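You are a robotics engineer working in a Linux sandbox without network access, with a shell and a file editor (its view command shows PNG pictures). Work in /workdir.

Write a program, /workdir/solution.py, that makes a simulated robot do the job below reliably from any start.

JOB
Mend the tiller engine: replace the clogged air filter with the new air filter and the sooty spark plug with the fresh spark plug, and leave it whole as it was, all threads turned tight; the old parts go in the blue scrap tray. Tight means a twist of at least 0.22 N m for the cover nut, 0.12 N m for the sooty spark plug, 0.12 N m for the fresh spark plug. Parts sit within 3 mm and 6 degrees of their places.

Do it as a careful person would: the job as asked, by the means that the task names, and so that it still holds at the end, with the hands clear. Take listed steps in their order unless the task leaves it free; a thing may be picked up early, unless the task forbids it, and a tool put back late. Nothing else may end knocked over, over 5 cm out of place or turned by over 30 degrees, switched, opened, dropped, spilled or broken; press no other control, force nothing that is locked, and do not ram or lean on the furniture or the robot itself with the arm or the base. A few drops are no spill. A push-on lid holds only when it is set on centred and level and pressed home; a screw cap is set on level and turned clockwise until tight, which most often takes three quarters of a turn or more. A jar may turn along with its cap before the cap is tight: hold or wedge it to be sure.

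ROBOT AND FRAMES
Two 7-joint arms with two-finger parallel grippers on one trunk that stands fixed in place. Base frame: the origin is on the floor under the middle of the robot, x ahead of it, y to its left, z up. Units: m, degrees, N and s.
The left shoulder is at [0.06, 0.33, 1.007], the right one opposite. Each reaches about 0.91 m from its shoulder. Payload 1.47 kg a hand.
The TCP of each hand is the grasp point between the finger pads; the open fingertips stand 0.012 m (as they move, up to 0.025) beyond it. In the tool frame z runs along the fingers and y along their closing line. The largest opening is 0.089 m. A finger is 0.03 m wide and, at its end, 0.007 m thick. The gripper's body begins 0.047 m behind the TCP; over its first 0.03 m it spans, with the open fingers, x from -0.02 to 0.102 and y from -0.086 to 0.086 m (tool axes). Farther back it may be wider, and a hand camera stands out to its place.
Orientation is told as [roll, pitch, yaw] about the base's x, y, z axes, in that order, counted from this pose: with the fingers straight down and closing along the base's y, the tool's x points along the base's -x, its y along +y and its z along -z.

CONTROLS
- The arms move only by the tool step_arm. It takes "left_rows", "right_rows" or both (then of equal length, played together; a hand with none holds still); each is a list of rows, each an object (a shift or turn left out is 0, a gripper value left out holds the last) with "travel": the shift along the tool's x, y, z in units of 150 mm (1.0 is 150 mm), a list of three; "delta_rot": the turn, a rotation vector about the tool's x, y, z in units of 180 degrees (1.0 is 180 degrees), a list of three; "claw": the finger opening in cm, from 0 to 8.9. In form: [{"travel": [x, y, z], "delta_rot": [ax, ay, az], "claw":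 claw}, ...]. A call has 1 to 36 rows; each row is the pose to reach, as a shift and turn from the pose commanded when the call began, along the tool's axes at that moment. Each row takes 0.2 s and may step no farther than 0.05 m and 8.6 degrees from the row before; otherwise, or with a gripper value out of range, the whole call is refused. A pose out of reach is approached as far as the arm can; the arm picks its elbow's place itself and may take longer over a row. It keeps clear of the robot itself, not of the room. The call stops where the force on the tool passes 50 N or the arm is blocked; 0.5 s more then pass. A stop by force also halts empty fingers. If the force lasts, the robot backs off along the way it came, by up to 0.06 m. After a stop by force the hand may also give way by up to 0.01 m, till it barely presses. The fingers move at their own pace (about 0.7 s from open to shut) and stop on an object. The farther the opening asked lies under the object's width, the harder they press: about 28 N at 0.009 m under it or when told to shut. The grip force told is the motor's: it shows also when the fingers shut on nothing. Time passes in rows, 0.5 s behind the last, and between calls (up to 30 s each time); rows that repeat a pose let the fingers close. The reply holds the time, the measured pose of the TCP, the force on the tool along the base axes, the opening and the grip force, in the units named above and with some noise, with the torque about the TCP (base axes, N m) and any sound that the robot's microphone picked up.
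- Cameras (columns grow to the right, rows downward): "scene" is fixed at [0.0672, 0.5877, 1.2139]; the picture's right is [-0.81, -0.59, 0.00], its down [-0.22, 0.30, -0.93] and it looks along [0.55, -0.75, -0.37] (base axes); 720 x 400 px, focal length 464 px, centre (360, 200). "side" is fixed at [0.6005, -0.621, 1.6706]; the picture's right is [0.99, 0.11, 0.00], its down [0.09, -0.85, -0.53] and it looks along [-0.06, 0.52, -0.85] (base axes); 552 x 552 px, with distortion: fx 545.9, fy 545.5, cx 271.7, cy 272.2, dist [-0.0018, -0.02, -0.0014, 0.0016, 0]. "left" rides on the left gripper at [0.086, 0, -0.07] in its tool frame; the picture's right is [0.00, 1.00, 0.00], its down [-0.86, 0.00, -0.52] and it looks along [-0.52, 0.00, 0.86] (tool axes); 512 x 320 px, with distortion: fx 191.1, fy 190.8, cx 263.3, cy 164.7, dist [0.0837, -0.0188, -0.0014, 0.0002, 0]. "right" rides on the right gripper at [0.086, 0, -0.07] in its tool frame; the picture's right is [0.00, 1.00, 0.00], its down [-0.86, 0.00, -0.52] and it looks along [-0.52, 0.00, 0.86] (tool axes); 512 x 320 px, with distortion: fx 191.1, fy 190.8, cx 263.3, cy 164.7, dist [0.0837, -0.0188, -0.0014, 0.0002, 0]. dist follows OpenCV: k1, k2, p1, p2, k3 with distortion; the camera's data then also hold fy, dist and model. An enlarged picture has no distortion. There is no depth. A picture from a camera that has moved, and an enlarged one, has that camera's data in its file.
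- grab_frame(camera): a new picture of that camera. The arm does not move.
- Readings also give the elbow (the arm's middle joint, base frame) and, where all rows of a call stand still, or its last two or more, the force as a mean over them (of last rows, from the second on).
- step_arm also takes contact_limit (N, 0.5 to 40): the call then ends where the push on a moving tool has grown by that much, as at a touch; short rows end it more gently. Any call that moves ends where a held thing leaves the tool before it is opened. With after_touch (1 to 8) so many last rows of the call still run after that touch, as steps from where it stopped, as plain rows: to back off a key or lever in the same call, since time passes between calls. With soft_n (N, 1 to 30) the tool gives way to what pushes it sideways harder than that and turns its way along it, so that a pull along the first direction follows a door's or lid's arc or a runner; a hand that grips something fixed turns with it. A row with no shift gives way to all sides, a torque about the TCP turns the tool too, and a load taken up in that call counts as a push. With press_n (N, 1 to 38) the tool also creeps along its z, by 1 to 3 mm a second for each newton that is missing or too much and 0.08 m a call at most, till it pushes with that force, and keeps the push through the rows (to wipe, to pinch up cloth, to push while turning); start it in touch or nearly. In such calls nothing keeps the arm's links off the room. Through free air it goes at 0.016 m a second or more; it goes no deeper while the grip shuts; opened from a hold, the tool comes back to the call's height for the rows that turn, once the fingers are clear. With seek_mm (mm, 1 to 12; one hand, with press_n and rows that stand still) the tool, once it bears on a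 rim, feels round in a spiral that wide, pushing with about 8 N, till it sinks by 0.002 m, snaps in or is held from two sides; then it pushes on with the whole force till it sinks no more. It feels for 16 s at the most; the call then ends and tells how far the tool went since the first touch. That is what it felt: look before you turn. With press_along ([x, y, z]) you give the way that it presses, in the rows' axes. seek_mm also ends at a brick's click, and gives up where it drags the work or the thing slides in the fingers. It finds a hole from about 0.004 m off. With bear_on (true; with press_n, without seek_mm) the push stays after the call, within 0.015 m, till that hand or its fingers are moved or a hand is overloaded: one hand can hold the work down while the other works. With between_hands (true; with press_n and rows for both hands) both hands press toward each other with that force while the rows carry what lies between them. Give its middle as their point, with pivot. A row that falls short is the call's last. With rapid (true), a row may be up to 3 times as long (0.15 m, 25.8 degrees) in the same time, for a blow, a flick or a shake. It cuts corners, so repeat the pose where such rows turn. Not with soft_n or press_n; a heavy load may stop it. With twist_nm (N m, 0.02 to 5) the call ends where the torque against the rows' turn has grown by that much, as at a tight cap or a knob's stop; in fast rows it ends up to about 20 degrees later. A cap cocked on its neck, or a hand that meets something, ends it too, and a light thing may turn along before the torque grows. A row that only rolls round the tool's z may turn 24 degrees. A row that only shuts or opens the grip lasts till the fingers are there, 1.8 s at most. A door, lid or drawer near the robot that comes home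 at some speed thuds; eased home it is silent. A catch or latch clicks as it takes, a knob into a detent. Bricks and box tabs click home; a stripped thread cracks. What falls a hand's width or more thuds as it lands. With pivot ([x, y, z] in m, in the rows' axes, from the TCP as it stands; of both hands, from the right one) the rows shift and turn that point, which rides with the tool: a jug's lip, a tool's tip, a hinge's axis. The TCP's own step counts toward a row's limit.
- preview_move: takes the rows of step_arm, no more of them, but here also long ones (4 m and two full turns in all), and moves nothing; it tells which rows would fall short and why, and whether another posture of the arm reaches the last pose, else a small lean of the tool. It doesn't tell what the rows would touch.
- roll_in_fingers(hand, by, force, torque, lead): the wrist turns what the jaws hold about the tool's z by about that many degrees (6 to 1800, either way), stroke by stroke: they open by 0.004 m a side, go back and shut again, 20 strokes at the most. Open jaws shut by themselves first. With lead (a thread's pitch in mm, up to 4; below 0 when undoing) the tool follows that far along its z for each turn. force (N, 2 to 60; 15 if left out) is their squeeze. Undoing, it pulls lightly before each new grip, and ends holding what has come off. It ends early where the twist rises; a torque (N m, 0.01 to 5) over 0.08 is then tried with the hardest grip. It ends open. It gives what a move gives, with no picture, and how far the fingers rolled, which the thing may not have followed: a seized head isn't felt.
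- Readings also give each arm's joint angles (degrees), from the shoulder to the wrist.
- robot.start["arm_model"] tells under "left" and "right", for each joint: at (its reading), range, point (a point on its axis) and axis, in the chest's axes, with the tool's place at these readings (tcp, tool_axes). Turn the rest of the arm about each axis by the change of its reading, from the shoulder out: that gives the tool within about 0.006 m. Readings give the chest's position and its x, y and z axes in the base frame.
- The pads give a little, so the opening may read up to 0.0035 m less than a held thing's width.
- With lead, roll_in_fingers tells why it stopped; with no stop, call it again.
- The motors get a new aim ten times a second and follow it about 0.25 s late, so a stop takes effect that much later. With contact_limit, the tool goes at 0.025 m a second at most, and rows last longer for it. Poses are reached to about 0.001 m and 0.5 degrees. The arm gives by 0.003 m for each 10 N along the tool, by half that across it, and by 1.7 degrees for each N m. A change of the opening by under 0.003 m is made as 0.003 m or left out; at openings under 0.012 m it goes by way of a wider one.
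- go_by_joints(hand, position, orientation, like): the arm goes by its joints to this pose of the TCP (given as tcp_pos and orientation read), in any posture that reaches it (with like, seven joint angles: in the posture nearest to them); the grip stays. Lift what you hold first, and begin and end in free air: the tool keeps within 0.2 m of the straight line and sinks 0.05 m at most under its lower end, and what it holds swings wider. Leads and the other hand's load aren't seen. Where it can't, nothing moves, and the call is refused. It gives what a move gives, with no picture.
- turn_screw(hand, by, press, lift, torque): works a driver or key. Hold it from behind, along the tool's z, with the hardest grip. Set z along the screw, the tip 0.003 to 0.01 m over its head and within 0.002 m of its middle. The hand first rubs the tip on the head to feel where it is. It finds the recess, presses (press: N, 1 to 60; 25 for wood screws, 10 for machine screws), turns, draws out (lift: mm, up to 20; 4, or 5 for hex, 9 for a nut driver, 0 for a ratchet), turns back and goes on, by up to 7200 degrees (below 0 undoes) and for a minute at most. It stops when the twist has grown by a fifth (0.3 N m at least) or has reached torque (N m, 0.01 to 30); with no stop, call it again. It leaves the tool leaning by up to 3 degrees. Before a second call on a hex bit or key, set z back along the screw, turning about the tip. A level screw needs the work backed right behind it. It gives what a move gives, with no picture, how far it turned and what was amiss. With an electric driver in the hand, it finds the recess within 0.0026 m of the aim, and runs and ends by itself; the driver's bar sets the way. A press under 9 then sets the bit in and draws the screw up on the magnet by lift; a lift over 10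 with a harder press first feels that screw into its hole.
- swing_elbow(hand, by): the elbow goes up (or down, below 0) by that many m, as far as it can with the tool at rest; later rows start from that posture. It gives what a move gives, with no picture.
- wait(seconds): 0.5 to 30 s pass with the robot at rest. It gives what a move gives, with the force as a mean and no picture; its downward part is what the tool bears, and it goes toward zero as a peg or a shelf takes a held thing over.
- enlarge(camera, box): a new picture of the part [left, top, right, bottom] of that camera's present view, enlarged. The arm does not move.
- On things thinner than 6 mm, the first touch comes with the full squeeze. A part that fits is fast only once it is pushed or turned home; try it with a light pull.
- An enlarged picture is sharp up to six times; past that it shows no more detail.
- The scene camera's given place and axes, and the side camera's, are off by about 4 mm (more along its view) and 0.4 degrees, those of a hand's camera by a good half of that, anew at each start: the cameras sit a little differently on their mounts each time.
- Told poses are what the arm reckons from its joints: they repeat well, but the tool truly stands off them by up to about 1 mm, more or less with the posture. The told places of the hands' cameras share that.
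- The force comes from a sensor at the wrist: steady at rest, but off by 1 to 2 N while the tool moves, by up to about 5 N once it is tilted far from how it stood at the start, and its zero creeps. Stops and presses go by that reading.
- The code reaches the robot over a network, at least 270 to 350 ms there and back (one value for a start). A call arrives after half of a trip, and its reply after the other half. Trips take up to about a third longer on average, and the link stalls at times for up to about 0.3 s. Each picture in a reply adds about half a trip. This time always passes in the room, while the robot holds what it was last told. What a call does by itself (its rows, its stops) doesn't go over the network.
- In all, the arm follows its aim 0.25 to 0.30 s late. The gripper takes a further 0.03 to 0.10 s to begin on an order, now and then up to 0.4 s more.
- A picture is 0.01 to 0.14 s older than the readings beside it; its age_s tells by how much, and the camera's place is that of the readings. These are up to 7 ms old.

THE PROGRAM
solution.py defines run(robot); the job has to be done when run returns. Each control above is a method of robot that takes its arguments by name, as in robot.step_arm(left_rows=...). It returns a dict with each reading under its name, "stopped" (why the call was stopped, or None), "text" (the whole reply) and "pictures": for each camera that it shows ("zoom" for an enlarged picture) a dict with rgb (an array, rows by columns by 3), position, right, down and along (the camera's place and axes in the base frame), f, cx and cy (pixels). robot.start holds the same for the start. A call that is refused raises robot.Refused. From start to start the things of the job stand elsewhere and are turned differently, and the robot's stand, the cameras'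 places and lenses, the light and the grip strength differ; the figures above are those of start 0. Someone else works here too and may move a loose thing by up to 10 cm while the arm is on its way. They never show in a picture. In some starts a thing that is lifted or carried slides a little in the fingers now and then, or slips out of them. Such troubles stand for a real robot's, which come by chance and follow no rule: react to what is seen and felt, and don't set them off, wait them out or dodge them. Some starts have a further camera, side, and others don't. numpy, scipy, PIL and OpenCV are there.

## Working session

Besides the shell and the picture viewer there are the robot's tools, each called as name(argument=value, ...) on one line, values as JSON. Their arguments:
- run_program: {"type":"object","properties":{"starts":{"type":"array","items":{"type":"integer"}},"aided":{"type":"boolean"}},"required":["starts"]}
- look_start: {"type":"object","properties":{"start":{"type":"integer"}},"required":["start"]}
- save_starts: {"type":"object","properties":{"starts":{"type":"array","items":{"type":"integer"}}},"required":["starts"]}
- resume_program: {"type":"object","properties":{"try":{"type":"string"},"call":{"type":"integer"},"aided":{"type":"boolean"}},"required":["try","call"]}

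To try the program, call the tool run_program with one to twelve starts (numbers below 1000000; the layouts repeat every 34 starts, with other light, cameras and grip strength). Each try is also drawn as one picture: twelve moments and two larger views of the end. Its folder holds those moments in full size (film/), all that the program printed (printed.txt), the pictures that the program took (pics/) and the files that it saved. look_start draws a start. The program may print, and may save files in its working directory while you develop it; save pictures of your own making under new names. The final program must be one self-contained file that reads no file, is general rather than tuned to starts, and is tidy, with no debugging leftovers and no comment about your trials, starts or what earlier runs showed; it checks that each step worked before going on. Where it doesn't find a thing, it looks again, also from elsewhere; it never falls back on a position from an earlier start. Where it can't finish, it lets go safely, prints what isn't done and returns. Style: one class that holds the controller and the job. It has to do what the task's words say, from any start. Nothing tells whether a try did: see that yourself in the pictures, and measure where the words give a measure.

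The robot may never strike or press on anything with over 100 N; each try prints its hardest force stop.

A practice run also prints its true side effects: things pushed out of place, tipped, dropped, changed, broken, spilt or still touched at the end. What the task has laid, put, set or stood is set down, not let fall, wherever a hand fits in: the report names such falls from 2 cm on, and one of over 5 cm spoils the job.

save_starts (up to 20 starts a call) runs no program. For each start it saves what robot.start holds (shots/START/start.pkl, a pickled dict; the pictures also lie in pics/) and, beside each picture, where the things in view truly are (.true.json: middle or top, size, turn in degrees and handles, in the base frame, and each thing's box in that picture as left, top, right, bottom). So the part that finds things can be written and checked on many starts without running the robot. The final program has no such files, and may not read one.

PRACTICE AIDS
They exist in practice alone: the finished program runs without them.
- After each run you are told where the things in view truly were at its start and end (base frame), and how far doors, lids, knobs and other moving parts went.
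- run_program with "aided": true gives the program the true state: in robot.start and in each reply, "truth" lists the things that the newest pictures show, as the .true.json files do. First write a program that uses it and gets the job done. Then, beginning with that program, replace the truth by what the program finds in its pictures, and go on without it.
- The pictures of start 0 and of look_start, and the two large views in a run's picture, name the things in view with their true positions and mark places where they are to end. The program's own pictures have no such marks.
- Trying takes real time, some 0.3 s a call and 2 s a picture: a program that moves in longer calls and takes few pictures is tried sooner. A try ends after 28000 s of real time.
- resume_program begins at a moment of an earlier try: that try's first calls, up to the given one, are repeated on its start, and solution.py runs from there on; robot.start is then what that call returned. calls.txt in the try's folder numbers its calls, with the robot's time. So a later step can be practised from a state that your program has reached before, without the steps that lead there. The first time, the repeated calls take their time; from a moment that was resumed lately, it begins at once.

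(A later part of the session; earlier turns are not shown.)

```bash
cd /workdir; sed -n 1,520p dev/core.py
```

```text
"""Mend the tiller engine: fit the new air filter and the fresh spark plug, scrap the old ones.

Lengths are in mm, angles in degrees, poses are 4 x 4 matrices in the base frame.
The hand's frame sits between the fingertips: z up to the wrist, x toward the camera,
y along the closing line. A part's frame sits in the middle of its foot, z along its axis.
"""
import itertools

import cv2
import numpy as np
from numpy.linalg import inv, norm
from scipy.spatial.transform import Rotation

NUT, COVER, OLD_FILTER, NEW_FILTER = 'cover nut', 'cover', 'clogged filter', 'new filter'
OLD_PLUG, NEW_PLUG = 'sooty plug', 'fresh plug'
ENGINE, BLOCK, TRAY, LEAFLET = 'engine', 'block', 'tray', 'leaflet'

# A shape is a list of solids: (kind, colour, low corner, high corner).
# The kind is 'box', 'wing', 'hex', 'patch' (a disc without edges) or the axis of a cylinder.
SHAPES = {
    ENGINE: [('box', 'plate', (-61, -40, 0), (61, 190, 4.5)),
             ('box', 'black', (-38, 75, 4), (38, 165, 75)),
             ('box', 'black', (-36.5, 83.5, 75), (36.5, 156.5, 123)),
             ('box', 'grey', (-36.5, 83.5, 123), (36.5, 156.5, 129)),
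             ('x', 'red', (-64, 68, 1), (-38, 172, 105)),
             ('x', 'red', (-85, 80, 13), (-64, 160, 93)),
             ('box', None, (-85, 52, 68), (-68, 80, 102)),
             ('box', 'cream', (42, 75, 60), (80, 165, 125)),
             ('z', 'black', (48, 131, 125), (76, 159, 138)),
             ('box', 'brown', (-27, 160, 65), (27, 190, 122)),
             ('box', None, (-15, -15, 35), (15, 84, 92)),
             ('box', None, (-9, -3, 4), (9, 3, 70)),
             ('z', 'black', (-42, -42, 85), (42, 42, 97)),
             ('z', None, (-3.5, -3.5, 97), (3.5, 3.5, 166))],
    NUT: [('z', 'brass', (-8.7, -8.7, 0), (8.7, 8.7, 9)),
          ('z', 'brass', (-8.7, -8.7, 9), (8.7, 8.7, 9.5)),
          ('z', None, (-4.3, -4.3, 9.5), (4.3, 4.3, 9.6)),
          ('wing', 'brass', (-19, -1.7, 2), (-8, 1.7, 20)), ('wing', 'brass', (8, -1.7, 2), (19, 1.7, 20))],
    COVER: [('z', 'black', (-35, -35, -0.1), (35, 35, 0)),
            ('z', 'black', (-36, -36, 0), (36, 36, 51)),
            ('z', 'black', (-32.5, -32.5, 54.9), (32.5, 32.5, 55)),
            ('z', 'black', (-21.3, -21.3, 55), (21.3, 21.3, 66.9)),
            ('z', 'black', (-21.3, -21.3, 66.9), (21.3, 21.3, 67)),
            ('z', None, (-4.5, -4.5, 67), (4.5, 4.5, 67.1))],
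    OLD_FILTER: [('z', 'brown', (-28, -28, 0), (28, 28, 4)),
                 ('z', 'dirt', (-27, -27, 4), (27, 27, 44)),
                 ('z', 'brown', (-28, -28, 44), (28, 28, 48))],
    NEW_FILTER: [('patch', 'mouth', (-12, -12, -0.1), (12, 12, 0)),
                 ('z', 'orange', (-28, -28, 0), (28, 28, 4)),
                 ('z', 'yellow', (-27, -27, 4), (27, 27, 44)),
                 ('z', 'orange', (-28, -28, 44), (28, 28, 48)),
                 ('patch', 'lid', (-14, -14, 48), (14, 14, 48.1)),
                 ('patch', None, (-6.5, -6.5, 48.1), (6.5, 6.5, 48.2))],
    OLD_PLUG: [('z', 'black', (-7, -7, 0), (7, 7, 13)),
               ('hex', 'brown', (-12, -12, 13), (12, 12, 24)),
               ('z', 'black', (-6.5, -6.5, 24), (6.5, 6.5, 55)),
               ('z', None, (-2.7, -2.7, 55), (2.7, 2.7, 64.5))],
    NEW_PLUG: [('z', None, (-6.6, -6.6, 0), (6.6, 6.6, 10)),
               ('z', None, (-7.5, -7.5, 10), (7.5, 7.5, 13)),
               ('hex', None, (-12, -12, 13), (12, 12, 24)),
               ('z', 'white', (-6.5, -6.5, 24), (6.5, 6.5, 43.5)),
               ('z', 'white', (-6, -6, 43.5), (6, 6, 55)),
               ('z', None, (-2.7, -2.7, 55), (2.7, 2.7, 64.5))],
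    BLOCK: [('box', 'wood', (-25, -25, 0), (25, 25, 23)),
            ('box', 'wood', (-25, -25, 23), (25, 25, 24)),
            ('z', 'black', (-7.5, -7.5, 24), (7.5, 7.5, 24.1))],
    TRAY: [('box', 'blue', (-75, -95, 0), (75, 95, 3)),
           ('box', 'blue', (-75, -95, 3), (-71, 95, 29)), ('box', 'blue', (71, -95, 3), (75, 95, 29)),
           ('box', 'blue', (-71, -95, 3), (71, -91, 29)), ('box', 'blue', (-71, 91, 3), (71, 95, 29))],
    LEAFLET: [('box', 'paper', (0, -210, 0), (3, 210, 297))],
}
WING = [(-1, -1), (-0.6, -1), (1, 0.05), (1, 0.65), (0.55, 1), (-0.1, 0.9), (-1, 0)]    # its outline in its corners
ROUND, PLUGS, SCRAP = (COVER, OLD_FILTER, NEW_FILTER), (OLD_PLUG, NEW_PLUG), (OLD_FILTER, OLD_PLUG)
# The tilts at which a part can come to rest on the bench; lying level, the nut rolls onto a wing.
RESTS = {NUT: (0, 90, 122), COVER: (0, 90, 133, 180), OLD_FILTER: (0, 90), NEW_FILTER: (0, 90, 180),
         OLD_PLUG: (0, 98), NEW_PLUG: (0, 98)}
# The turns in which a standing thing is tried against a picture.
TURNS = {ENGINE: range(-30, 31, 15), LEAFLET: range(-32, 33, 8), NUT: range(0, 180, 15), TRAY: range(0, 180, 15),
         BLOCK: range(0, 90, 15), OLD_PLUG: range(0, 60, 15), NEW_PLUG: range(0, 60, 15), **dict.fromkeys(ROUND, [0])}
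# The hand without its fingers: boxes, and the spacing of the points that stand for them.
HAND = [((-26, -50, 72), (26, 50, 110), 10), ((-38, -50, 110), (38, 50, 190), 14),
        ((-57, -17, 105), (-34, 17, 153), 12), ((76, -21, 92), (110, 21, 131), 10),
        ((36, -20, 118), (90, 20, 155), 14), ((-48, -48, 190), (48, 48, 320), 24)]
# A colour is a set of ranges of log ratios: light, red (to green) and blue (to green) against the
# grey bench, and lighter against the surroundings.
COLOURS = {'black': dict(light=(-9, -0.4), red=(-0.08, 0.14), blue=(-0.14, 0.1)),
           'grey': dict(light=(-0.7, 0.1), red=(-0.06, 0.06), blue=(-0.1, 0.06)),
           'plate': dict(light=(-9, -0.2), red=(-0.3, -0.04), blue=(0.0, 0.2)),
           'red': dict(red=(0.35, 9), blue=(-0.3, 0.1)),
           'orange': dict(light=(-1.7, 9), red=(0.42, 9), blue=(-9, -0.35)),
           'yellow': dict(red=(0.03, 0.5), blue=(-9, -0.45)),
           'dirt': dict(light=(-9, -0.5), red=(-0.02, 0.5), blue=(-0.6, 0.04)),
           'brown': dict(light=(-9, -0.3), red=(0.13, 0.5), blue=(-0.35, -0.02)),
           'brass': dict(red=(-0.1, 0.42), blue=(-9, -0.2)),
           'wood': dict(light=(-0.8, 9), red=(0.08, 0.32), blue=(-0.5, -0.17)),
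           'blue': dict(red=(-9, 0), blue=(0.12, 9)),
           'cream': dict(light=(-0.3, 9), red=(-0.03, 0.1), blue=(-0.25, -0.04)),
           'paper': dict(red=(-0.03, 9), blue=(-9, -0.04)),
           'white': dict(lighter=(0.1, 9), red=(-0.08, 0.1), blue=(-0.13, 0.08))}
# Only these patches tell the new filter's ends apart, so a mismatch weighs more: one is orange, the other is not.
TELLTALE = {'lid': ('orange', 5), 'mouth': ('orange', -5)}
SOFTNESS = dict(light=0.15, red=0.04, blue=0.04, lighter=0.12)
# How a standing part is held: fingertips above its foot, its width, the opening to come in with,
# and the turn after which it looks the same to the fingers.
HOLDS = {NUT: (1.5, 18, 32, 180), COVER: (57, 43, 60, 15), OLD_FILTER: (23, 56, 72, 15),
         NEW_FILTER: (23, 56, 72, 15), OLD_PLUG: (13, 21, 34, 60), NEW_PLUG: (13, 21, 34, 60)}
# How a part that has fallen over is held: at which heights along its axis, and the opening to come in with.
FALLEN_HOLDS = {NUT: ((16,), 52), COVER: ((32, 24), 88), OLD_FILTER: ((24,), 72), NEW_FILTER: ((28, 20), 72)}
# Where a part sits in the engine's frame, and how far it has to rise to come clear.
SEATS = {NUT: ((0, 0, 159), 7), COVER: ((0, 0, 92), 74), OLD_FILTER: ((0, 0, 92), 74),
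         NEW_FILTER: ((0, 0, 92), 74), OLD_PLUG: ((0, 120, 123), 9), NEW_PLUG: ((0, 120, 123), 9)}
TIGHT = {NUT: 0.36, NEW_PLUG: 0.25}     # N m, well above what the job asks for
PITCH = 1.25                            # of both threads
STROKES = 18                            # more than either thread needs
BLOCK_FLOOR = 15                        # the foot of a plug that stands in the block
PLUG_LENGTH, PLUG_WAIST = 64.5, 43      # the waist is where a lying plug is taken
PLUG_SAG = 1.0                          # the pads' edges grip it this much farther out
TIPS = 25                               # the fingertips lie this far beyond the TCP
UPPER_ARM, FOREARM = 298, 351
WRIST = 272                             # from the fingertips to the wrist
WRIST_TURN = 150                        # the wrist's free turn to either side
SPARE = 13                              # headroom for a part that has slid down in the fingers
# Where to feel for the block's hole; a plug can slide along the fingers, but not across them.
HOPS = sorted(((2 * i + j % 2, 1.73 * j) for i in range(-5, 5) for j in range(-2, 3)),
              key=lambda hop: np.hypot(hop[0], 1.4 * hop[1]))
LOW = 40                                # parts are carried this high over the bench, where there is room
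LANE = [(-112, -70, 0), (-125, 230, 0)]  # the way along the front of the engine, in its frame
HOVER = 55                              # the hand looks at a part from this far off
WORKPLACE = (-30, -110, 0)              # the open bench next to the air cleaner, in the engine's frame
BENCH_HEIGHT = 740                      # a first guess, which the survey corrects by sight and touch
BENCH_FRONT = 185                       # the bench ends this far in front of the engine
CAMERA = (86, 0, 95)                    # in the hand's frame
# Where the camera looks down from, taken from the spot of interest, and the hand's pitch there.
VIEWS = [((-20, 0, 420), -18), ((-40, -150, 400), -22), ((120, -20, 400), -22), ((-110, 110, 400), -18),
         ((0, 260, 420), -30), ((130, 170, 420), -25)]
# The score from which a match counts as the thing where it is expected.
SURE = {ENGINE: 0.7, LEAFLET: 0.7, TRAY: 0.75, BLOCK: 0.9, NUT: 0.75, COVER: 0.9, OLD_FILTER: 0.85,
        NEW_FILTER: 0.7, OLD_PLUG: 0.85, NEW_PLUG: 0.58}
PATIENCE = 2400                         # s, after which nothing is tried again


class Mender:
    """Controller and job."""

    def __init__(self, robot):
        self.robot = robot
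        self.reading = robot.start
        self.hand = 'right'
        self.claw = 89
        self.bench = BENCH_HEIGHT
        self.places = {}
        self.held = None
        self.in_hand = None
        self.taken_as = None
        self.axes = {}
        self.mount = np.zeros(3)
        self.grey = None

    # ------------------------------------------------------------------ geometry

    @staticmethod
    def frame(position=(0, 0, 0), heading=0, pitch=0, roll=0):
        pose = np.eye(4)
        pose[:3, :3] = Rotation.from_euler('ZYX', [heading, pitch, roll], degrees=True).as_matrix()
        pose[:3, 3] = position
        return pose

    @classmethod
    def raised(cls, pose, by):
        return cls.frame((0, 0, by)) @ pose

    @classmethod
    def backed(cls, pose, by):
        return pose @ cls.frame((0, 0, by))

    @staticmethod
    def carried(pose, points):
        return np.asarray(points, float) @ pose[:3, :3].T + pose[:3, 3]

    @staticmethod
    def wrapped(angle, period=360):
        return (angle + period / 2) % period - period / 2

    @staticmethod
    def heading(pose):
        return np.degrees(np.arctan2(-pose[0, 1], pose[1, 1]))

    @staticmethod
    def lean(pose):
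        """How far a pose's axis is tilted, and which way."""
        return np.degrees([np.arccos(np.clip(pose[2, 2], -1, 1)), np.arctan2(pose[1, 2], pose[0, 2])])

    @staticmethod
    def apart(one, other):
        """Distance and angle between two poses."""
        turn = Rotation.from_matrix(one[:3, :3].T @ other[:3, :3])
        return norm(one[:3, 3] - other[:3, 3]), np.degrees(turn.magnitude())

    @staticmethod
    def surface(kind, low, high, spacing):
        """Points on the surface of a solid."""
        half = np.subtract(high, low) / 2
        ticks = [np.linspace(-h, h, int(2 * h / spacing) + 2) for h in half]
        faces = [[[side * half[i]] if i == axis else ticks[i] for i in range(3)]
                 for axis, side in itertools.product(range(3), (-1, 1))]
        points = np.vstack([np.stack(np.meshgrid(*face), -1).reshape(-1, 3) for face in faces])
        if kind not in ('box', 'wing'):
            across = [1, 2] if kind == 'x' else [0, 1]
            flat = points[:, across]
            points[:, across] *= (np.abs(flat).max(1) / np.maximum(norm(flat, axis=1), 1e-9))[:, None]
        return points + np.add(low, high) / 2

    @classmethod
    def cloud(cls, name, spacing=5):
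        return np.vstack([cls.surface(kind, low, high, spacing) for kind, _, low, high in SHAPES[name]])

    @staticmethod
    def distance(name, points):
        """Distance of points, given in a shape's frame, from that shape."""
        nearest = np.full(len(points), np.inf)
        for kind, _, low, high in SHAPES[name]:
            half = np.subtract(high, low) / 2
            offset = np.abs(points - np.add(low, high) / 2)
            beyond = offset - half
            if kind not in ('box', 'wing'):
                axis = 0 if kind == 'x' else 2
                radial = np.hypot(offset[:, axis - 1], offset[:, axis - 2]) - half[axis - 1]
                beyond = np.column_stack([radial, beyond[:, axis]])
            nearest = np.minimum(nearest, norm(np.maximum(beyond, 0), axis=1) + np.minimum(beyond.max(1), 0))
        return nearest

    @staticmethod
    def finger(opening):
        """The boxes that make up a finger; it draws back as it opens."""
        pad, tip, link = opening / 2, 0.0026 * (opening - 20) ** 2, 54 + 0.36 * opening
        return [((-15.5, pad, tip), (15.5, pad + 7, tip + 45)),
                ((-8, pad + 7, tip + 4), (8, pad + 14, tip + 45)),
                ((-14, pad, tip + 42), (14, pad + 20, tip + 62)),
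                ((-14, pad, tip + 60), (14, (pad + 20 + link) / 2, 90)),
                ((-14, 40, 80), (14, link, 115))]

    @classmethod
    def hand_cloud(cls, opening):
        """Points on the hand."""
        finger = np.vstack([cls.surface('box', *box, spacing)
                            for box, spacing in zip(cls.finger(opening), (5, 7, 10, 10, 10))])
        body = np.vstack([cls.surface('box', *box) for box in HAND])
        return np.vstack([finger, finger * (1, -1, 1), body])

    def gaps(self, points, skip=()):
        """The distance of points from each thing on the bench, up to 100."""
        gaps = []
        for name, place in self.places.items():
            local = self.carried(inv(place), points)
            low = np.min([solid[2] for solid in SHAPES[name]], 0) - 100
            high = np.max([solid[3] for solid in SHAPES[name]], 0) + 100
            near = local[((local > low) & (local < high)).all(1) & (name not in skip)]
            gaps.append(self.distance(name, near).min(initial=100))
        return np.array(gaps)

    def load(self, opening):
        """Points on the hand and on what it holds."""
        points = self.hand_cloud(opening)
        if self.held:
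            points = np.vstack([points, self.carried(self.in_hand, self.cloud(self.held))])
        return points

    def shoulder(self, hand=None):
        chest = 1000 * np.array(self.reading['chest position'])
        return chest + (60, 330 if (hand or self.hand) == 'left' else -330, 0)

    def stretch(self, pose, hand=None):
        """What is left of the arm's reach at a pose, and how far the wrist is turned there."""
        wrist = pose[:3, :3].T @ (pose[:3, 3] - self.shoulder(hand)) + (0, 0, WRIST)
        spare = UPPER_ARM + FOREARM - np.hypot(wrist[2], norm(wrist[:2]) - 76)
        return spare, -np.degrees(np.arctan2(wrist[1], wrist[0]))

    def flips_wrist(self, pose):
        """Whether the hand points along the forearm or beyond it, where the wrist may flip over."""
        wrist = self.backed(pose, WRIST)[:3, 3]
        arm = wrist - self.shoulder()
        cosine = (FOREARM ** 2 + arm @ arm - UPPER_ARM ** 2) / (2 * FOREARM * norm(arm))
        forearm = np.arccos(min(cosine, 1)) - np.arcsin(arm[2] / norm(arm))
        inward, aside, up = self.frame(heading=-self.bearing(wrist))[:3, :3] @ pose[:3, 2]
        return abs(aside) < 0.45 and np.degrees(np.arctan2(up, -inward) - forearm) < 8

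    def within_reach(self, pose, turn=WRIST_TURN):
        spare, turned = self.stretch(pose)
        return spare > 6 and abs(turned) <= turn and not self.flips_wrist(pose)

    def bearing(self, point):
        away = np.asarray(point)[:2] - self.shoulder()[:2]
        return np.degrees(np.arctan2(away[1], away[0]))

    # ------------------------------------------------------------------ moving

    def pose(self):
        """The hand's measured pose."""
        roll, pitch, yaw = self.reading[self.hand + '_orientation']
        tcp = self.frame(1000 * np.array(self.reading[self.hand + '_tcp_pos']), yaw, pitch, roll)
        return tcp @ self.frame((0, 0, -TIPS), 180)

    def width(self):
        return 1000 * self.reading[self.hand + '_width']

    def twist(self):
        return self.reading[self.hand + '_moment'][2]

    def rows(self, poses):
        """The controller's rows for some poses; a turn counts on past half a circle."""
        start, rows, last = inv(self.backed(self.pose(), TIPS)), [], np.zeros(3)
        for pose in poses:
            step = start @ self.backed(pose, TIPS)
            turn = Rotation.from_matrix(step[:3, :3]).as_rotvec() / np.pi
            last = turn * (1 - 2 / norm(turn)) if norm(turn - last) > 1 and turn.any() else turn
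            rows.append({'travel': (step[:3, 3] * (1, -1, -1) / 150).tolist(),
                         'delta_rot': (last * (1, -1, -1)).tolist(), 'claw': self.claw / 10})
        return {self.hand + '_rows': rows}

    def play(self, poses, **options):
        """Go through poses; tell whether the move was stopped."""
        for first in range(0, len(poses), 36):
            self.reading = self.robot.step_arm(**self.rows(poses[first:first + 36]), **options)
            if self.held and (self.width() < 3 or 'left the tool' in (self.reading['stopped'] or '')):
                name, self.held = self.held, None
                raise InterruptedError(f'the {name} has slipped from the fingers')
            if self.reading['stopped']:
                return True
        return False

    def line(self, start, goal, step=35.0, turn=7.5, long_way=False):
        """Poses from start to goal; the heading turns the short way round or the long way."""
        swing = self.wrapped(self.heading(goal) - self.heading(start))
        rest = Rotation.from_matrix(start[:3, :3].T @ self.frame(heading=-swing)[:3, :3] @ goal[:3, :3])
        swing -= 360 * np.sign(swing) * long_way
        shift = goal[:3, 3] - start[:3, 3]
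        count = int(max(norm(shift) / step, np.hypot(swing, np.degrees(rest.magnitude())) / turn)) + 1
        poses = []
        for share in np.arange(1, count + 1) / count:
            pose = self.frame(start[:3, 3] + share * shift, share * swing)
            pose[:3, :3] = pose[:3, :3] @ start[:3, :3] @ Rotation.from_rotvec(share * rest.as_rotvec()).as_matrix()
            poses.append(pose)
        return poses

    def slide(self, goal, step=35.0):
        """A straight move through free air."""
        self.follow(self.line(self.pose(), goal, step))

    def settle(self, goal):
        """Go to a pose nearby as exactly as the arm can."""
        for _ in range(4):
            error = inv(goal) @ self.pose()
            if norm(error[:2, 3]) < 0.45 and abs(error[2, 3]) < 1 and self.apart(goal, self.pose())[1] < 0.4:
                break
            self.slide(goal)

    def feel(self, goal, step=1.2, force=3):
        """Go slowly toward a pose; tell whether something was met."""
        return self.play(self.line(self.pose(), goal, step), contact_limit=force)

    def set_claw(self, opening):
        self.claw = opening
        self.play([self.pose()])

    def land(self, goal, beyond, along=None):
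        """Come down on a pose: briskly at first, then by feel; tell whether something was met."""
        along = along or self.raised
        if self.feel(along(goal, 4), 3, 4):
            goal = along(goal, self.apart(goal, self.pose())[0])
        self.settle(along(goal, 3.5))
        return self.feel(along(goal, -beyond))

    def seek(self, radius):
        """Press down lightly and feel round for the hole."""
        down = self.pose()[2, :3] * (-1, 1, 1)
        self.play([self.pose()] * 3, press_n=8, seek_mm=radius, press_along=down.tolist())

    def drawn_in(self, pose):
        """A pose drawn toward the shoulder as far as the arm's reach asks."""
        outward = self.frame(heading=self.bearing(pose[:3, 3]))[:3, 0]
        for _ in range(4):
            pose = self.frame(outward * min(self.stretch(pose)[0] - 5, 0)) @ pose
        return pose

    def joined(self, stops, step=35.0, turn=7.5):
        """Poses along the lines from stop to stop."""
        return [pose for one, other in zip(stops, stops[1:]) if max(self.apart(one, other)) > 0.01
                for pose in self.line(one, other, step, turn)]

    def route(self, goal):
        """A clear way to a pose, as low as may be, or None."""
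        start = self.pose()
        points = self.load(max(self.width(), self.claw))

        def gaps(pose):
            placed = self.carried(pose, points)
            return np.append(self.gaps(placed), placed[:, 2].min() - self.bench)

        ends = [(end, gaps(end) - 1.5) for end in (start, goal)]

        def clear(stops, growth=0.0):
            for pose in self.joined(stops, 12, 8):
                needed = np.min([gap + growth * self.apart(end, pose)[0] for end, gap in ends], 0)
                if (gaps(pose) < np.minimum(needed, 16 if growth else 6)).any():
                    return False
            return True

        def lifted(pose, height):
            return self.drawn_in(self.raised(pose, height - pose[2, 3])) if height > pose[2, 3] else pose

        long_way = any(abs(self.stretch(pose)[1]) > 176 for pose in self.line(start, goal, 12, 5))
        heights = [0, *np.arange(max(start[2, 3], goal[2, 3]), self.bench + 400, 25)]
        for first, height in itertools.product((start, self.backed(start, HOVER)), heights):
            up, over = lifted(first, height), lifted(goal, height)
            across = [up, *map(self.drawn_in, self.line(up, over, long_way=long_way)[:-1]), over]
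            if clear(across, 0.1) and clear([start, first, up]) and clear([over, goal]):
                poses = self.joined([start, first, *across, goal]) or [goal]
                preview = self.robot.preview_move(**self.rows(poses[::-(len(poses) // 36 + 1)][::-1]))
                return poses if 'every row is in reach' in preview['text'] else None
        return None

    def follow(self, poses):
        if self.play(poses):
            raise RuntimeError('the hand was stopped: ' + self.reading['stopped'])

    def travel(self, goals):
        """Go to the first of some poses to which there is a way, backing out first if need be; return it."""
        goals = list(itertools.islice(goals, 10))
        for hemmed_in in (False, True):
            if hemmed_in:
                self.feel(self.backed(self.pose(), HOVER), 4, 5)
            for goal in goals:
                poses = self.route(goal)
                if poses:
                    self.follow(poses)
                    return goal
        raise RuntimeError('no clear way for the hand')

    # ------------------------------------------------------------------ taking and putting

    def free_poses(self, options, skip=(), margin=4, turn=WRIST_TURN):
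        """Of (cost, hand pose, opening) options, the cheapest first, those with room and in reach."""
        clouds = {}
        for _, pose, opening in sorted(options, key=lambda option: option[0]):
            path = [self.backed(pose, by) for by in (0, HOVER / 2, HOVER)]
            if self.within_reach(path[0], turn) and self.within_reach(path[-1], turn):
                if opening not in clouds:
                    clouds[opening] = self.hand_cloud(opening)
                points = np.vstack([self.carried(stop, clouds[opening]) for stop in path])
                if points[:, 2].min() > self.bench - 1.5 and self.gaps(points, skip).min() >= margin:
                    yield pose, opening

    def leaning(self, spot, heading, pitch):
        """The hand's pose that has the lowest part of its fingertips at a spot."""
        rise = (0, 0, 3.5 * abs(np.sin(np.radians(pitch))))
        return self.frame(spot + rise, heading, pitch) @ self.frame((-12 * np.sign(pitch), 0, 0))

    def standing_grasps(self, name, place):
        """Ways to take a standing part: upright and square to it if possible, else leaning along the pads."""
        height, _, opening, period = HOLDS[name]
        now = self.heading(self.pose())
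        for turn, pitch in itertools.product(range(0, 360, 15), (0, -12, 12, -24, 24, -36, 36, -46, 46)):
            pose = place @ self.leaning(np.array((0, 0, height)), turn, pitch)
            swing, skew = abs(self.wrapped(self.heading(pose) - now)), abs(self.wrapped(turn, period))
            cost = 10 * abs(pitch) + 0.1 * swing + 0.15 * abs(self.stretch(pose)[1])
            if skew <= 30:
                yield cost + 3 * skew, pose, opening
            elif skew == 90:    # by the nut's wings, just to move it
                yield cost + 500, pose, FALLEN_HOLDS[name][1]

    def waist_grasps(self, place):
        """Ways to take the lying plug from the side so that it can be stood up."""
        _, heading = self.lean(place)
        options = []
        for station, pitch in itertools.product((PLUG_WAIST, PLUG_WAIST - 3, PLUG_WAIST + 3), (18, 10)):
            pose = self.frame(self.carried(place, (0, 0, station)), heading, pitch)
            pose[2, 3] = self.bench + 15.5 * np.sin(np.radians(pitch))
            options.append((abs(station - PLUG_WAIST) + abs(pitch - 18), pose, 24))
        return options

    def shifting_grasps(self, place):
        """Ways to take the lying plug that are good enough to move it."""
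        _, heading = self.lean(place)
        for pitch in (0, -15, 15, -30, 30, -40, 40):
            lean = np.radians(pitch)
            for turn, station in itertools.product((0, 180), (43, 30, 18, 10, 52)):
                pose = self.frame(self.carried(place, (0, 0, station)), heading + turn, pitch)
                pose[2, 3] = self.bench + 15.5 * abs(np.sin(lean))
                yield abs(pitch) + abs(station - 43), pose, 24 if station > 42 else 32
            middle = np.append(self.carried(place, (0, 0, PLUG_LENGTH / 2))[:2], self.bench)
            for turn, slope, shift in itertools.product((-90, 90), (0, 10), (0,) if pitch else (0, -9, 9)):
                sloped = self.frame(middle + (0, 0, 0.75 * slope), heading, slope)
                pose = sloped @ self.leaning(np.zeros(3), turn, pitch) @ self.frame((shift, 0, -7.5))
                yield 60 + abs(pitch) + abs(shift) - slope, pose, 74

    @staticmethod
    def nearest_rest(name, tilt):
        return min(RESTS[name], key=lambda rest: abs(rest - tilt))

    def attitudes(self, name, in_hand):
        """How a part can be set down by pitching the hand: its tilt at rest, the shortfall from that, and its pose."""
        lean, hand = np.degrees(np.arctan2(in_hand[0, 2], in_hand[2, 2])), self.hand_cloud(FALLEN_HOLDS[name][1] - 14)
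        for rest, side, short in itertools.product(RESTS[name], (-1, 1), (0, 12, 24)):
            pitch = self.wrapped(side * (rest + short) - lean)
            pitched = self.frame(pitch=pitch) @ in_hand
            if -62 < pitch < 46 and self.nearest_rest(name, self.lean(pitched)[0]) == rest:
                pose = self.resting(name, pitched, np.zeros(3))
                if self.carried(pose @ inv(in_hand), hand)[:, 2].min() > -1:
                    yield rest, short, pose

    def fallen_grasps(self, name, place, righting):
        """Ways to take a part that has fallen over, across its axis: to turn it nearer upright, or just to move it."""
        tilt, way = self.lean(place)
        stations, opening = FALLEN_HOLDS[name]
        pitches = (30, 36, 45, -36, -46, -56) if righting else (0, -15, 15, -30, 30, -46, 46)
        for station, pitch, turn in itertools.product(stations, pitches, (0, 180)):
            spot = self.carried(place, (0, 0, station))
            spot[2] = max(spot[2] - 19, self.bench)
            pose = self.leaning(spot, way + turn, pitch)
            rest, short, _ = min(self.attitudes(name, inv(pose) @ place), key=lambda way: way[:2], default=(180, 0, 0))
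```

```bash
cd /workdir; sed -n 520,998p dev/core.py
```

```text
            rest, short, _ = min(self.attitudes(name, inv(pose) @ place), key=lambda way: way[:2], default=(180, 0, 0))
            if rest < tilt - 20 or not righting:
                for spin in range(0, 180, 30) if tilt > 170 else (0,):
                    spun = self.turned(name, place, spin) @ inv(place) @ pose
                    yield righting * (rest + short) + 0.3 * abs(pitch) + 0.1 * abs(self.stretch(spun)[1]), spun, opening
            if name in ROUND and abs(tilt - 90) < 5 and not righting:
                spot[:2] = self.middle(name, place)[:2]
                yield 20 + 0.3 * abs(pitch), self.leaning(spot, way + turn + 90, pitch), opening

    def rough_grasps(self, name, place):
        """Ways to take a small part from any side, good enough to get it out of a corner."""
        points = self.carried(place, self.cloud(name))
        floor, top = points[:, 2].min(), points[:, 2].max()
        for height, heading in itertools.product((floor + 2, max(floor + 7, top - 20)), range(0, 360, 15)):
            across = np.ptp(points[points[:, 2] > height] @ self.frame(heading=heading)[:3, 1])
            for pitch in (0, -15, 15, -30, 30, -46, 46, -58) if across < 42 else ():
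                pose = self.leaning(np.append(points.mean(0)[:2], height), heading, pitch)
                yield abs(pitch) + across + 2 * height, pose, 4 * round(across / 4) + 10

    def righting_grasps(self, name, place):
        return self.waist_grasps(place) if name in PLUGS else self.fallen_grasps(name, place, True)

    def grasps(self, name):
        """The free ways to take a part, the best first."""
        place = self.places[name]
        if place[2, 2] > 0.9:
            for margin in (6, 2):
                yield from self.free_poses(self.standing_grasps(name, place), [name], margin)
        else:
            if name not in SCRAP:
                yield from self.free_poses(self.righting_grasps(name, place), [name], 3, 175)
            shifting = self.shifting_grasps(place) if name in PLUGS else self.fallen_grasps(name, place, False)
            yield from self.free_poses(shifting, [name], 2)
        yield from self.free_poses(self.rough_grasps(name, place), [name], 2)

    def hover(self, name):
        """Bring the open hand before a part that is seen to be there; return the grasp."""
        for looks in range(7):
            grasps = list(itertools.islice(self.grasps(name), 10))
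            for grasp, self.claw in grasps if looks else ():
                gap, angle = self.apart(self.backed(grasp, HOVER), self.pose())
                if gap < 12 and angle < 10:
                    return grasp
            for grasp, self.claw in grasps:
                poses = self.route(self.backed(grasp, HOVER))
                if poses:
                    break
            else:
                raise RuntimeError(f'no way to take the {name}')
            self.follow(poses)
            self.locate(name)
        raise RuntimeError(f'the {name} is never where it was seen')

    def gripped_square(self, name):
        return -4 < self.width() - HOLDS[name][1] < 5

    def close_on(self, name, anyhow=False):
        """Shut the fingers; tell whether they hold something of the expected width."""
        opening = self.claw
        self.set_claw(0)
        self.log('  shut', self.width())
        if not (max(opening - 26, 4) < self.width() < opening + 1 if anyhow else self.gripped_square(name)):
            self.set_claw(opening)
            return False
        self.held, self.in_hand = name, inv(self.pose()) @ self.places.pop(name)
        return True

    def square_up(self):
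        """Turn the fingers round a plug's hexagon till they lie on its flats."""
        skew = 30 - np.degrees(np.arccos(min(self.width() / 24, 1)))
        for turn in (skew, -2 * skew, skew + 30):
            if self.width() > 21.7:
                name = self.held
                self.release(HOLDS[name][2])
                self.roll(turn)
                self.places[name] = self.frame(self.places[name][:3, 3], self.heading(self.pose()))
                if not self.close_on(name):
                    raise RuntimeError(f'lost the grip on the {name}')

    def release(self, opening):
        """Open the fingers, and note where the part stays."""
        name, self.held = self.held, None
        self.places[name] = self.pose() @ self.in_hand
        self.set_claw(opening)

    def withdraw(self):
        self.slide(self.backed(self.pose(), HOVER))

    def take(self, name):
        """Grip a loose part."""
        for _ in range(4):
            grasp = self.hover(name)
            place = self.places[name]
            self.settle(self.backed(grasp, 35))
            if place[2, 2] > 0.9 or name in ROUND:
                arrived = not self.feel(grasp, 4, 4)
            else:
                self.land(grasp, 6, self.backed)
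                arrived = (inv(grasp) @ self.pose())[2, 3] < 5
                self.slide(self.backed(self.pose(), 0.8))
            if arrived and self.close_on(name, anyhow=True):
                self.in_hand[1, 3] = (inv(grasp) @ place)[1, 3]
                if name == NEW_PLUG and place[2, 2] > 0.9:
                    self.square_up()
                self.note_attitude()
                return
            self.log('missed', name, arrived, self.width(), (inv(grasp) @ self.pose())[:3, 3])
            self.slide(self.backed(grasp, HOVER))
        raise RuntimeError(f'the {name} could not be gripped')

    def note_attitude(self):
        """Remember how the part lay when it was gripped, apart from the hand's heading."""
        self.taken_as = self.frame(heading=-self.heading(self.pose())) @ self.pose() @ self.in_hand

    def resting(self, name, pose, spot):
        """A pose shifted so that the part rests with its middle over a spot."""
        points = self.carried(pose, self.cloud(name))
        return self.frame(spot - np.append(points.mean(0)[:2], points[:, 2].min())) @ pose

    def placings(self, options):
        """Of (cost, pose) options for the held part, the hand's poses that have room, the cheapest first."""
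        hands = [(cost, pose @ inv(self.in_hand), self.loose_opening()) for cost, pose in options]
        return (pose for pose, _ in self.free_poses(hands, margin=2))

    def loose_opening(self):
        return self.width() + 12

    def carry_low(self, hand, spots):
        """Bring the held part low over the first of some spots with room above it, the hand turned as in a pose."""
        points, part = self.load(self.width()), hand @ self.in_hand
        for spot in spots:
            low = self.resting(self.held, part, np.append(spot[:2], self.bench + LOW)) @ inv(self.in_hand)
            if self.within_reach(low, 170) and self.over_bench(low[:3, 3], 50):
                column = self.line(self.raised(low, hand[2, 3] - low[2, 3]), low, 25)
                room = self.gaps(np.vstack([self.carried(pose, points) for pose in column])).min()
                poses = room > 12 and self.route(low)
                if poses:
                    self.log('low', self.held, self.carried(inv(self.places[ENGINE]), spot).round(), round(max(p[2, 3] for p in poses) - low[2, 3]))
                    self.follow(poses)
                    return

    def pass_engine(self, lane):
        """Carry the held part low along the front of the engine, the camera ahead."""
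        for spot in self.beside(lane):
            if self.pose()[1, 3] < spot[1] + 20:
                self.carry_low(self.frame(heading=90 - self.heading(self.pose())) @ self.pose(), [spot])

    def gates(self, toward):
        """Spots round the held part's seat: first those close by, on the way to a point and with bare bench below."""
        seat = np.append(self.seat(self.held)[:2, 3], self.bench)

        def cost(step):
            cramped = max(62 - self.gaps([seat + step]).min(), 0)
            return 2 * norm(step) + 0.5 * self.way_cost(seat + step, toward) + 5 * cramped + max(-step[0], 0)

        steps = [radius * self.frame(heading=way)[:3, 0] for radius in range(90, 151, 12) for way in range(0, 360, 15)]
        return [seat + step for step in sorted(steps, key=cost)]

    def way_cost(self, one, other):
        """The length of the way between two spots, and more if it leads over things on which a part would topple."""
        points = [(x, y, self.bench + height) for x, y, _ in np.linspace(one, other, 12) for height in (15, 90)]
        return norm((other - one)[:2]) + 5 * max(45 - self.gaps(points).min(), 0)

    def set_down(self, hands):
        """Lower the held part at the first of some hand poses to which there is a way, and let go."""
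        name = self.held
        goal = self.raised(self.travel(self.raised(pose, LOW) for pose in hands), -LOW)
        if not self.land(goal, LOW):
            raise RuntimeError(f'nothing bears the {name}')
        place = self.settled(name, goal @ self.in_hand)
        self.release(self.loose_opening())
        self.places[name] = place
        self.withdraw()

    def park(self):
        """Set the held part down on a free piece of the bench, as near upright as the hand can turn it."""
        name = self.held
        attitudes = [(self.lean(self.taken_as)[0], 0, self.resting(name, self.taken_as, np.zeros(3)))]
        if name not in PLUGS and self.taken_as[2, 2] < 0.95:
            attitudes += self.attitudes(name, self.in_hand)
        options, here = [], self.pose()[:3, 3]
        for x, y in itertools.product(range(-110, 131, 20), range(-290, -60, 20)):
            spot = self.beside((x, y, 0))
            room = self.gaps(spot + np.outer((10, 40, 80), (0, 0, 1))).min()
            far, bearing = max(norm((spot - self.shoulder())[:2]) - 560, 0), self.bearing(spot)
            cost = 0.1 * self.way_cost(here, spot) - room + 0.4 * far
            for turn in (0, -45, 45, -90, 90, -135, 135) if room > 55 else ():
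                way = self.frame(spot, bearing + turn)
                options += [(cost + 0.05 * abs(turn) + 3 * (rest + short), way @ pose)
                            for rest, short, pose in attitudes]

        def handy(hand):
            if any(map(self.flips_wrist, self.line(self.pose(), self.raised(hand, LOW)))):
                return False
            place = self.settled(name, hand @ self.in_hand)
            if place[2, 2] < 0.9:
                return next(self.free_poses(self.righting_grasps(name, place), (), 18, 120), None)
            return self.stretch(self.frame(place[:3, 3] + (0, 0, 120)))[0] > 20

        self.set_down(filter(handy, self.placings(options)))

    def drag(self):
        """Pull the plug, held by its ends, along the bench into the open."""
        start, points = self.pose(), self.load(self.width())

        def room(goal):
            gaps = [self.gaps(self.carried(pose, points)).min() for pose in self.line(start, goal, 6)]
            possible = self.over_bench(goal[:3, 3], 50) and self.within_reach(goal, 175)
            return possible, min(*gaps, 0), np.minimum(gaps, 30).sum()

        goal = max((self.frame(55 * self.frame(heading=way)[:3, 0]) @ start for way in range(0, 360, 15)), key=room)
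        self.log('drag', goal[:3, 3] - start[:3, 3], room(goal), self.width())
        self.feel(goal, 4, 6)
        self.release(self.loose_opening())
        self.withdraw()

    def tray_options(self):
        """Poses of the held part in the tray: the filter near a wall, the plug lying or nearly so."""
        name, tray, options = self.held, self.places[TRAY], []
        points, load = self.cloud(name), self.carried(inv(self.in_hand), self.load(self.loose_opening()))
        standing, bearing = self.taken_as[2, 2] > 0.9, self.bearing(tray[:3, 3])
        leans = (-47, -40, -30, -20) if standing and name in PLUGS else (0, -12, -24, -32)
        for lean, turn in itertools.product(leans, (0, -30, 30, -60, 60, -90, 90)):
            rocking = np.array((lean / 2 if standing and name in ROUND else 0, 0, 0))
            attitude = self.resting(name, self.frame(pitch=lean) @ self.taken_as, rocking)
            attitude = self.frame((0, 0, -self.carried(attitude, load)[:, 2].min()), bearing + turn) @ attitude
            for x, y in itertools.product(range(-34, 35, 17), range(-54, 55, 18)):
                pose = self.frame(self.carried(tray, (x, y, 6))) @ attitude
                if self.gaps(self.carried(self.raised(pose, 6), points)).min() > 6:
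                    across = self.frame(heading=bearing)[:3, 1] @ tray[:3, :2] @ (x, y)
                    aside = -2 * abs(across) if name in ROUND else 0.2 * np.hypot(x, y)
                    options.append((3 * abs(lean - leans[0]) + 0.1 * abs(turn) + aside, pose))
        return options

    def lay_in_tray(self):
        """Set the held part down in the tray, after a look at the tray from above it."""
        for _ in range(4):
            tray = self.places[TRAY]
            self.travel(self.raised(pose, 50) for pose in self.placings(self.tray_options()))
            self.locate(TRAY)
            if self.apart(tray, self.places[TRAY])[0] < 12:
                self.places[TRAY] = tray
                break
            if OLD_FILTER in self.places:
                self.places[OLD_FILTER] = self.places[TRAY] @ inv(tray) @ self.places[OLD_FILTER]
        self.set_down(self.placings(self.tray_options()))

    # ------------------------------------------------------------------ the engine's parts

    def beside(self, points):
        """Points given in the engine's frame."""
        return self.carried(self.places[ENGINE], points)

    def over_bench(self, point, margin=0):
        return self.carried(inv(self.places[ENGINE]), point)[0] > margin - BENCH_FRONT

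    def seat(self, name):
        """Where a part belongs."""
        seat = self.places[ENGINE] @ self.frame(SEATS[name][0], 90)
        seat[:2, 3] = self.axes.get(SEATS[name][0][:2], seat[:2, 3])
        return seat

    def on_seat(self, name):
        offset = (inv(self.seat(name)) @ self.places[name])[:3, 3]
        return norm(offset[:2]) < 8 and abs(offset[2]) < 12

    def on_engine(self, name):
        return self.places[name][2, 3] > self.bench + 80

    def cocked_covers(self):
        """The ways in which the cover can hang askew on the filter, with the stud beside its hole."""
        return [self.seat(COVER) @ self.frame((0, 0, 21), way, 25) @ self.frame(heading=-way)
                for way in range(0, 360, 45)]

    def socket(self):
        """Where a plug stands in the block."""
        return self.raised(self.places[BLOCK], BLOCK_FLOOR)

    def in_tray(self, name):
        middle = self.carried(inv(self.places[TRAY]) @ self.places[name], self.cloud(name).mean(0))
        return (np.abs(middle) < (68, 88, 45)).all()

    def turned_grasp(self, name, side):
        """The grasp of a threaded part that leaves the wrist the longest stroke away from one side."""
        place = self.places[name]
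        height, _, _, period = HOLDS[name]
        end = self.bearing(place[:3, 3]) + side * WRIST_TURN
        heading = end - side * ((side * (end - self.heading(place)) + 3) % period - 3)
        return self.frame(place[:3, 3] + (0, 0, height), heading)

    def wrist_turn(self):
        return self.stretch(self.pose())[1]

    def roll(self, angle, step=22, pitch=0.0, ahead=0.0, **options):
        """Turn the hand about its axis, or one ahead of it; return the angle turned and whether it was stopped."""
        start, back = self.pose(), self.frame((-ahead, 0, 0))
        angles = np.linspace(0, angle, int(abs(angle) / step) + 2)[1:]
        stopped = self.play([start @ self.frame((ahead, 0, pitch * a / 360), a) @ back for a in angles], **options)
        return self.wrist_turn() - self.stretch(start)[1], stopped

    def regrip(self, side):
        """Let go of the threaded part, swing the wrist to one side and grip it again."""
        name = self.held
        self.release(46 if name == NUT else 34)
        self.places[name][:2, 3] = self.seat(name)[:2, 3]
        grasp = self.turned_grasp(name, side)
        self.roll(self.stretch(grasp)[1] - self.wrist_turn())
        self.settle(grasp)
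        if not self.close_on(name):
            raise RuntimeError(f'lost the grip on the {name}')

    def note_level(self, height):
        """Note that the held part stands on its thread at a height above its seat."""
        place = self.frame(self.seat(self.held)[:3, 3] + (0, 0, height), self.heading(self.pose()))
        self.in_hand = inv(self.pose()) @ place

    def comes_free(self):
        """Pull lightly at the held part: lift it clear if it comes, else go back."""
        start = self.pose()
        if not self.feel(self.raised(start, 9), 1.5, 4):
            return True
        self.play([self.raised(self.pose(), start[2, 3] - self.pose()[2, 3])])
        return False

    def grip_threaded(self, name):
        """Grip the nut or the old plug where it sits."""
        self.claw = HOLDS[name][2]
        self.inspect(name, self.stretch(self.turned_grasp(name, -1))[1] + np.array([0, 60, 120]))
        grasp = self.turned_grasp(name, -1)
        self.travel([self.backed(grasp, 35)])
        self.settle(self.backed(grasp, 35))
        if name == NUT:
            self.land(grasp, 8)
            self.log('knob', self.pose()[2, 3] - self.bench)
        elif self.feel(grasp, 4, 4):
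            raise RuntimeError(f'something is in the way of the {name}')
        self.settle(grasp)
        if not self.close_on(name):
            raise RuntimeError(f'the {name} could not be gripped')
        if name != NUT:
            self.square_up()

    def unscrew(self, name):
        """Undo a threaded part and end holding it; the hand's path tells where its axis is."""
        self.grip_threaded(name)
        grips, turned = [], 0.0
        for _ in range(STROKES):
            stroke = WRIST_TURN - self.wrist_turn()
            grips.append(self.pose())
            for _ in range(2):
                turned += self.roll(stroke / 2, pitch=PITCH)[0]
                grips.append(self.pose())
            across = np.array([grip[:2, 1] for grip in grips])
            offsets = [grip[:2, 1] @ grip[:2, 3] for grip in grips]
            self.axes[SEATS[name][0][:2]] = np.linalg.lstsq(across, offsets, rcond=None)[0]
            self.note_level(min(PITCH * turned / 360, 7))
            if turned > 720 and self.comes_free():
                self.note_attitude()
                self.log('free', name, turned, self.seat(name)[:2, 3])
                return
            self.regrip(-1)
        raise RuntimeError(f'the {name} does not come off')

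    def upright_in_hand(self):
        """The hand's pose that stands the held part upright at the origin, with the hand's heading 0."""
        hand = inv(self.in_hand)
        return self.frame(heading=-self.heading(hand)) @ hand

    def over_seat(self, turns):
        """Carry the held part to above its seat; return the hand's pose that has it seated."""
        seat, rise = self.seat(self.held)[:3, 3], SEATS[self.held][1] + SPARE
        poses = [self.frame(seat + (0, 0, rise), self.bearing(seat) + turn) @ self.upright_in_hand() for turn in turns]
        poses = [pose for pose in poses if self.within_reach(pose, 160)]
        if self.held == NEW_PLUG:
            self.pass_engine(LANE[:1])
        if poses and norm((self.pose()[:3, 3] - seat)[:2]) > 110:
            self.carry_low(poses[0], self.gates(self.pose()[:3, 3]))
        return self.raised(self.travel(poses), -rise)

    def screw_in(self):
        """Start the held part on its thread, run it down and tighten it; tell whether the thread has taken."""
        name = self.held
        home = self.over_seat((WRIST_TURN, 120, 90, 60))
        for ahead in (0, -2, 2, -4, 4):
            self.land(self.raised(home, SEATS[name][1]) @ self.frame((-ahead, 0, 0)), 8)
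            self.log('start', name, ahead, self.pose()[2, 3] - home[2, 3])
            turned = -self.roll(-WRIST_TURN - self.wrist_turn(), 12, PITCH, ahead, twist_nm=0.15)[0]
            if not self.comes_free():
                break
            self.roll(turned, ahead=ahead)
        else:
            return False
        seated = False
        for _ in range(STROKES):
            self.note_level(max(6.4 - PITCH * turned / 360, 0))
            self.regrip(1)
            if seated and self.tighten():
                break
            angle, seated = self.roll(-WRIST_TURN - self.wrist_turn(), 12, PITCH, twist_nm=0.15)
            turned -= angle
        else:
            raise RuntimeError(f'the {name} does not get tight')
        self.log('tight', name, turned)
        self.release(46 if name == NUT else 34)
        self.withdraw()
        return True

    def tighten(self):
        """Turn the seated part on in small steps; tell whether the twist has come up to its mark."""
        mark, idle = TIGHT[self.held], self.twist()
        _, stopped = self.roll(-85, 2.5, PITCH, twist_nm=0.7 * mark)
        twists = [0.0]
        for _ in range(18 if stopped else 0):
            self.roll(-1.8)
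            twists.append(self.twist() - idle)
            if np.mean(twists[-2:]) > mark:
                break
        self.log('tighten', np.array(twists), self.width())
        return np.mean(twists[-2:]) > mark

    def slip_on(self):
        """Lower the held filter or cover over the stud, the cover turned as it was; tell whether it is seated."""
        name = self.held
        turn = self.stretch(self.seat(name) @ inv(self.in_hand))[1] if name == COVER else self.wrist_turn()
        home = self.over_seat((np.clip(turn, -120, 120), 0, -90, 90))
        self.settle(self.raised(home, SEATS[name][1] + SPARE))
        for room in (3.5, 3.5, SPARE, SPARE):
            self.feel(self.raised(home, -4), 2.5, 4)
            self.log('slip_on', name, self.pose()[2, 3] - home[2, 3])
            if self.pose()[2, 3] - home[2, 3] < room:
                break
            self.seek(5)
            self.log('seek', name, self.pose()[2, 3] - home[2, 3])
            home[:2, 3] = self.pose()[:2, 3]
        else:
            self.feel(self.raised(home, SEATS[name][1] + SPARE), 4, 8)
            return False
        self.release(HOLDS[name][2])
        self.places[name] = self.seat(name)
        self.withdraw()
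        self.locate(name)
        return True

    def by_waist(self):
        """Whether the plug is held so that the hand can stand it up."""
        tip = self.in_hand[:3, 3]
        return self.in_hand[0, 2] > 0.9 and self.in_hand[2, 2] > 0 and tip[0] < -34 and self.width() < 16

    def stand_in_block(self):
        """Stand the plug, held from the side, in the block's hole; lay it down again if it does not go in."""
        mouth = self.carried(self.places[BLOCK], (0, 0, 24))
        options = [(abs(turn - 60), self.frame(mouth, self.bearing(mouth) + turn) @ self.upright_in_hand(), 26)
                   for turn in (*range(40, 101, 10), *range(-100, -39, 10))]
        goal, _ = next(self.free_poses(options, [BLOCK], 10, 180), (None, None))
        if goal is None:
            raise RuntimeError('no room for the hand at the block')
        level = self.frame(goal[:3, 3], self.heading(goal))
        hanging = self.travel(self.raised(level, by) for by in (50, 100, 150))
        self.raise_elbow()
        self.travel([self.raised(goal, SPARE)])
        self.log('level', np.round(self.reading[self.hand + '_joint angles']), self.reading[self.hand + '_elbow'])
        for back, aside in HOPS:
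            self.land(self.frame(level[:3, :2] @ (-back - PLUG_SAG, aside)) @ goal, 14)
            self.log('block', back, aside, goal[2, 3] - self.pose()[2, 3])
            if goal[2, 3] - self.pose()[2, 3] > 6:
                self.release(26)
                self.places[NEW_PLUG] = self.frame(self.socket()[:3, 3], self.heading(goal) + 90)
                self.withdraw()
                break
            self.slide(self.raised(self.pose(), 5))
        self.travel([hanging])
        self.raise_elbow()
        if self.held:
            self.park()
        self.log('back', np.round(self.reading[self.hand + '_joint angles']), self.reading[self.hand + '_elbow'])

    def raise_elbow(self):
        if self.reading[self.hand + '_elbow'][2] < self.shoulder()[2] / 1000 + 0.2:
            self.reading = self.robot.swing_elbow(hand=self.hand, by=0.25)
```

```bash
cd /workdir/runs/045_start156; ls; ls film; ls pics | tail -8; tail -50 calls.txt | cut -c1-220; cat printed.txt
```

```text
calls.txt
film
film.png
pics
printed.txt
solution.py
00_0s.png
01_32s.png
02_75s.png
03_98s.png
04_139s.png
05_173s.png
06_243s.png
07_302s.png
08_417s.png
09_520s.png
10_675s.png
11_714s.png
287_right.json
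287_right.png
289_zoom.json
289_zoom.png
390_right.json
390_right.png
391_zoom.json
391_zoom.png
373 631.2 s step_arm
374 632.4 s step_arm
375 636.0 s step_arm
376 637.0 s step_arm
377 638.0 s step_arm
378 639.1 s step_arm
379 640.4 s step_arm
380 641.8 s step_arm
381 644.1 s step_arm
382 646.3 s step_arm
383 647.9 s step_arm
384 648.9 s step_arm
385 650.1 s step_arm
386 653.7 s step_arm
387 654.9 s step_arm
388 657.1 s step_arm
389 659.4 s step_arm
390 660.9 s step_arm
391 661.9 s step_arm
392 663.1 s step_arm
393 666.8 s step_arm
394 667.8 s step_arm
395 668.8 s step_arm
396 669.8 s step_arm
397 670.8 s step_arm
398 672.2 s step_arm
399 674.6 s step_arm
400 676.8 s step_arm
401 678.5 s step_arm
402 679.5 s step_arm
403 680.7 s step_arm
404 684.3 s step_arm
405 685.3 s step_arm
406 686.3 s step_arm
407 687.3 s step_arm
408 688.3 s step_arm
409 689.5 s step_arm
410 691.8 s step_arm
411 694.0 s step_arm
412 696.6 s step_arm
413 697.6 s step_arm
414 699.4 s step_arm
415 703.1 s step_arm
416 704.1 s step_arm
417 705.1 s step_arm
418 706.1 s step_arm
419 707.5 s step_arm
420 708.7 s step_arm
421 709.1 s preview_move
422 714.1 s step_arm
Searching, since the clogged filter has slipped from the fingers.
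Stopped: lost the grip on the sooty plug.
Not done: scrap the sooty plug.
Not done: fit the fresh plug.
```

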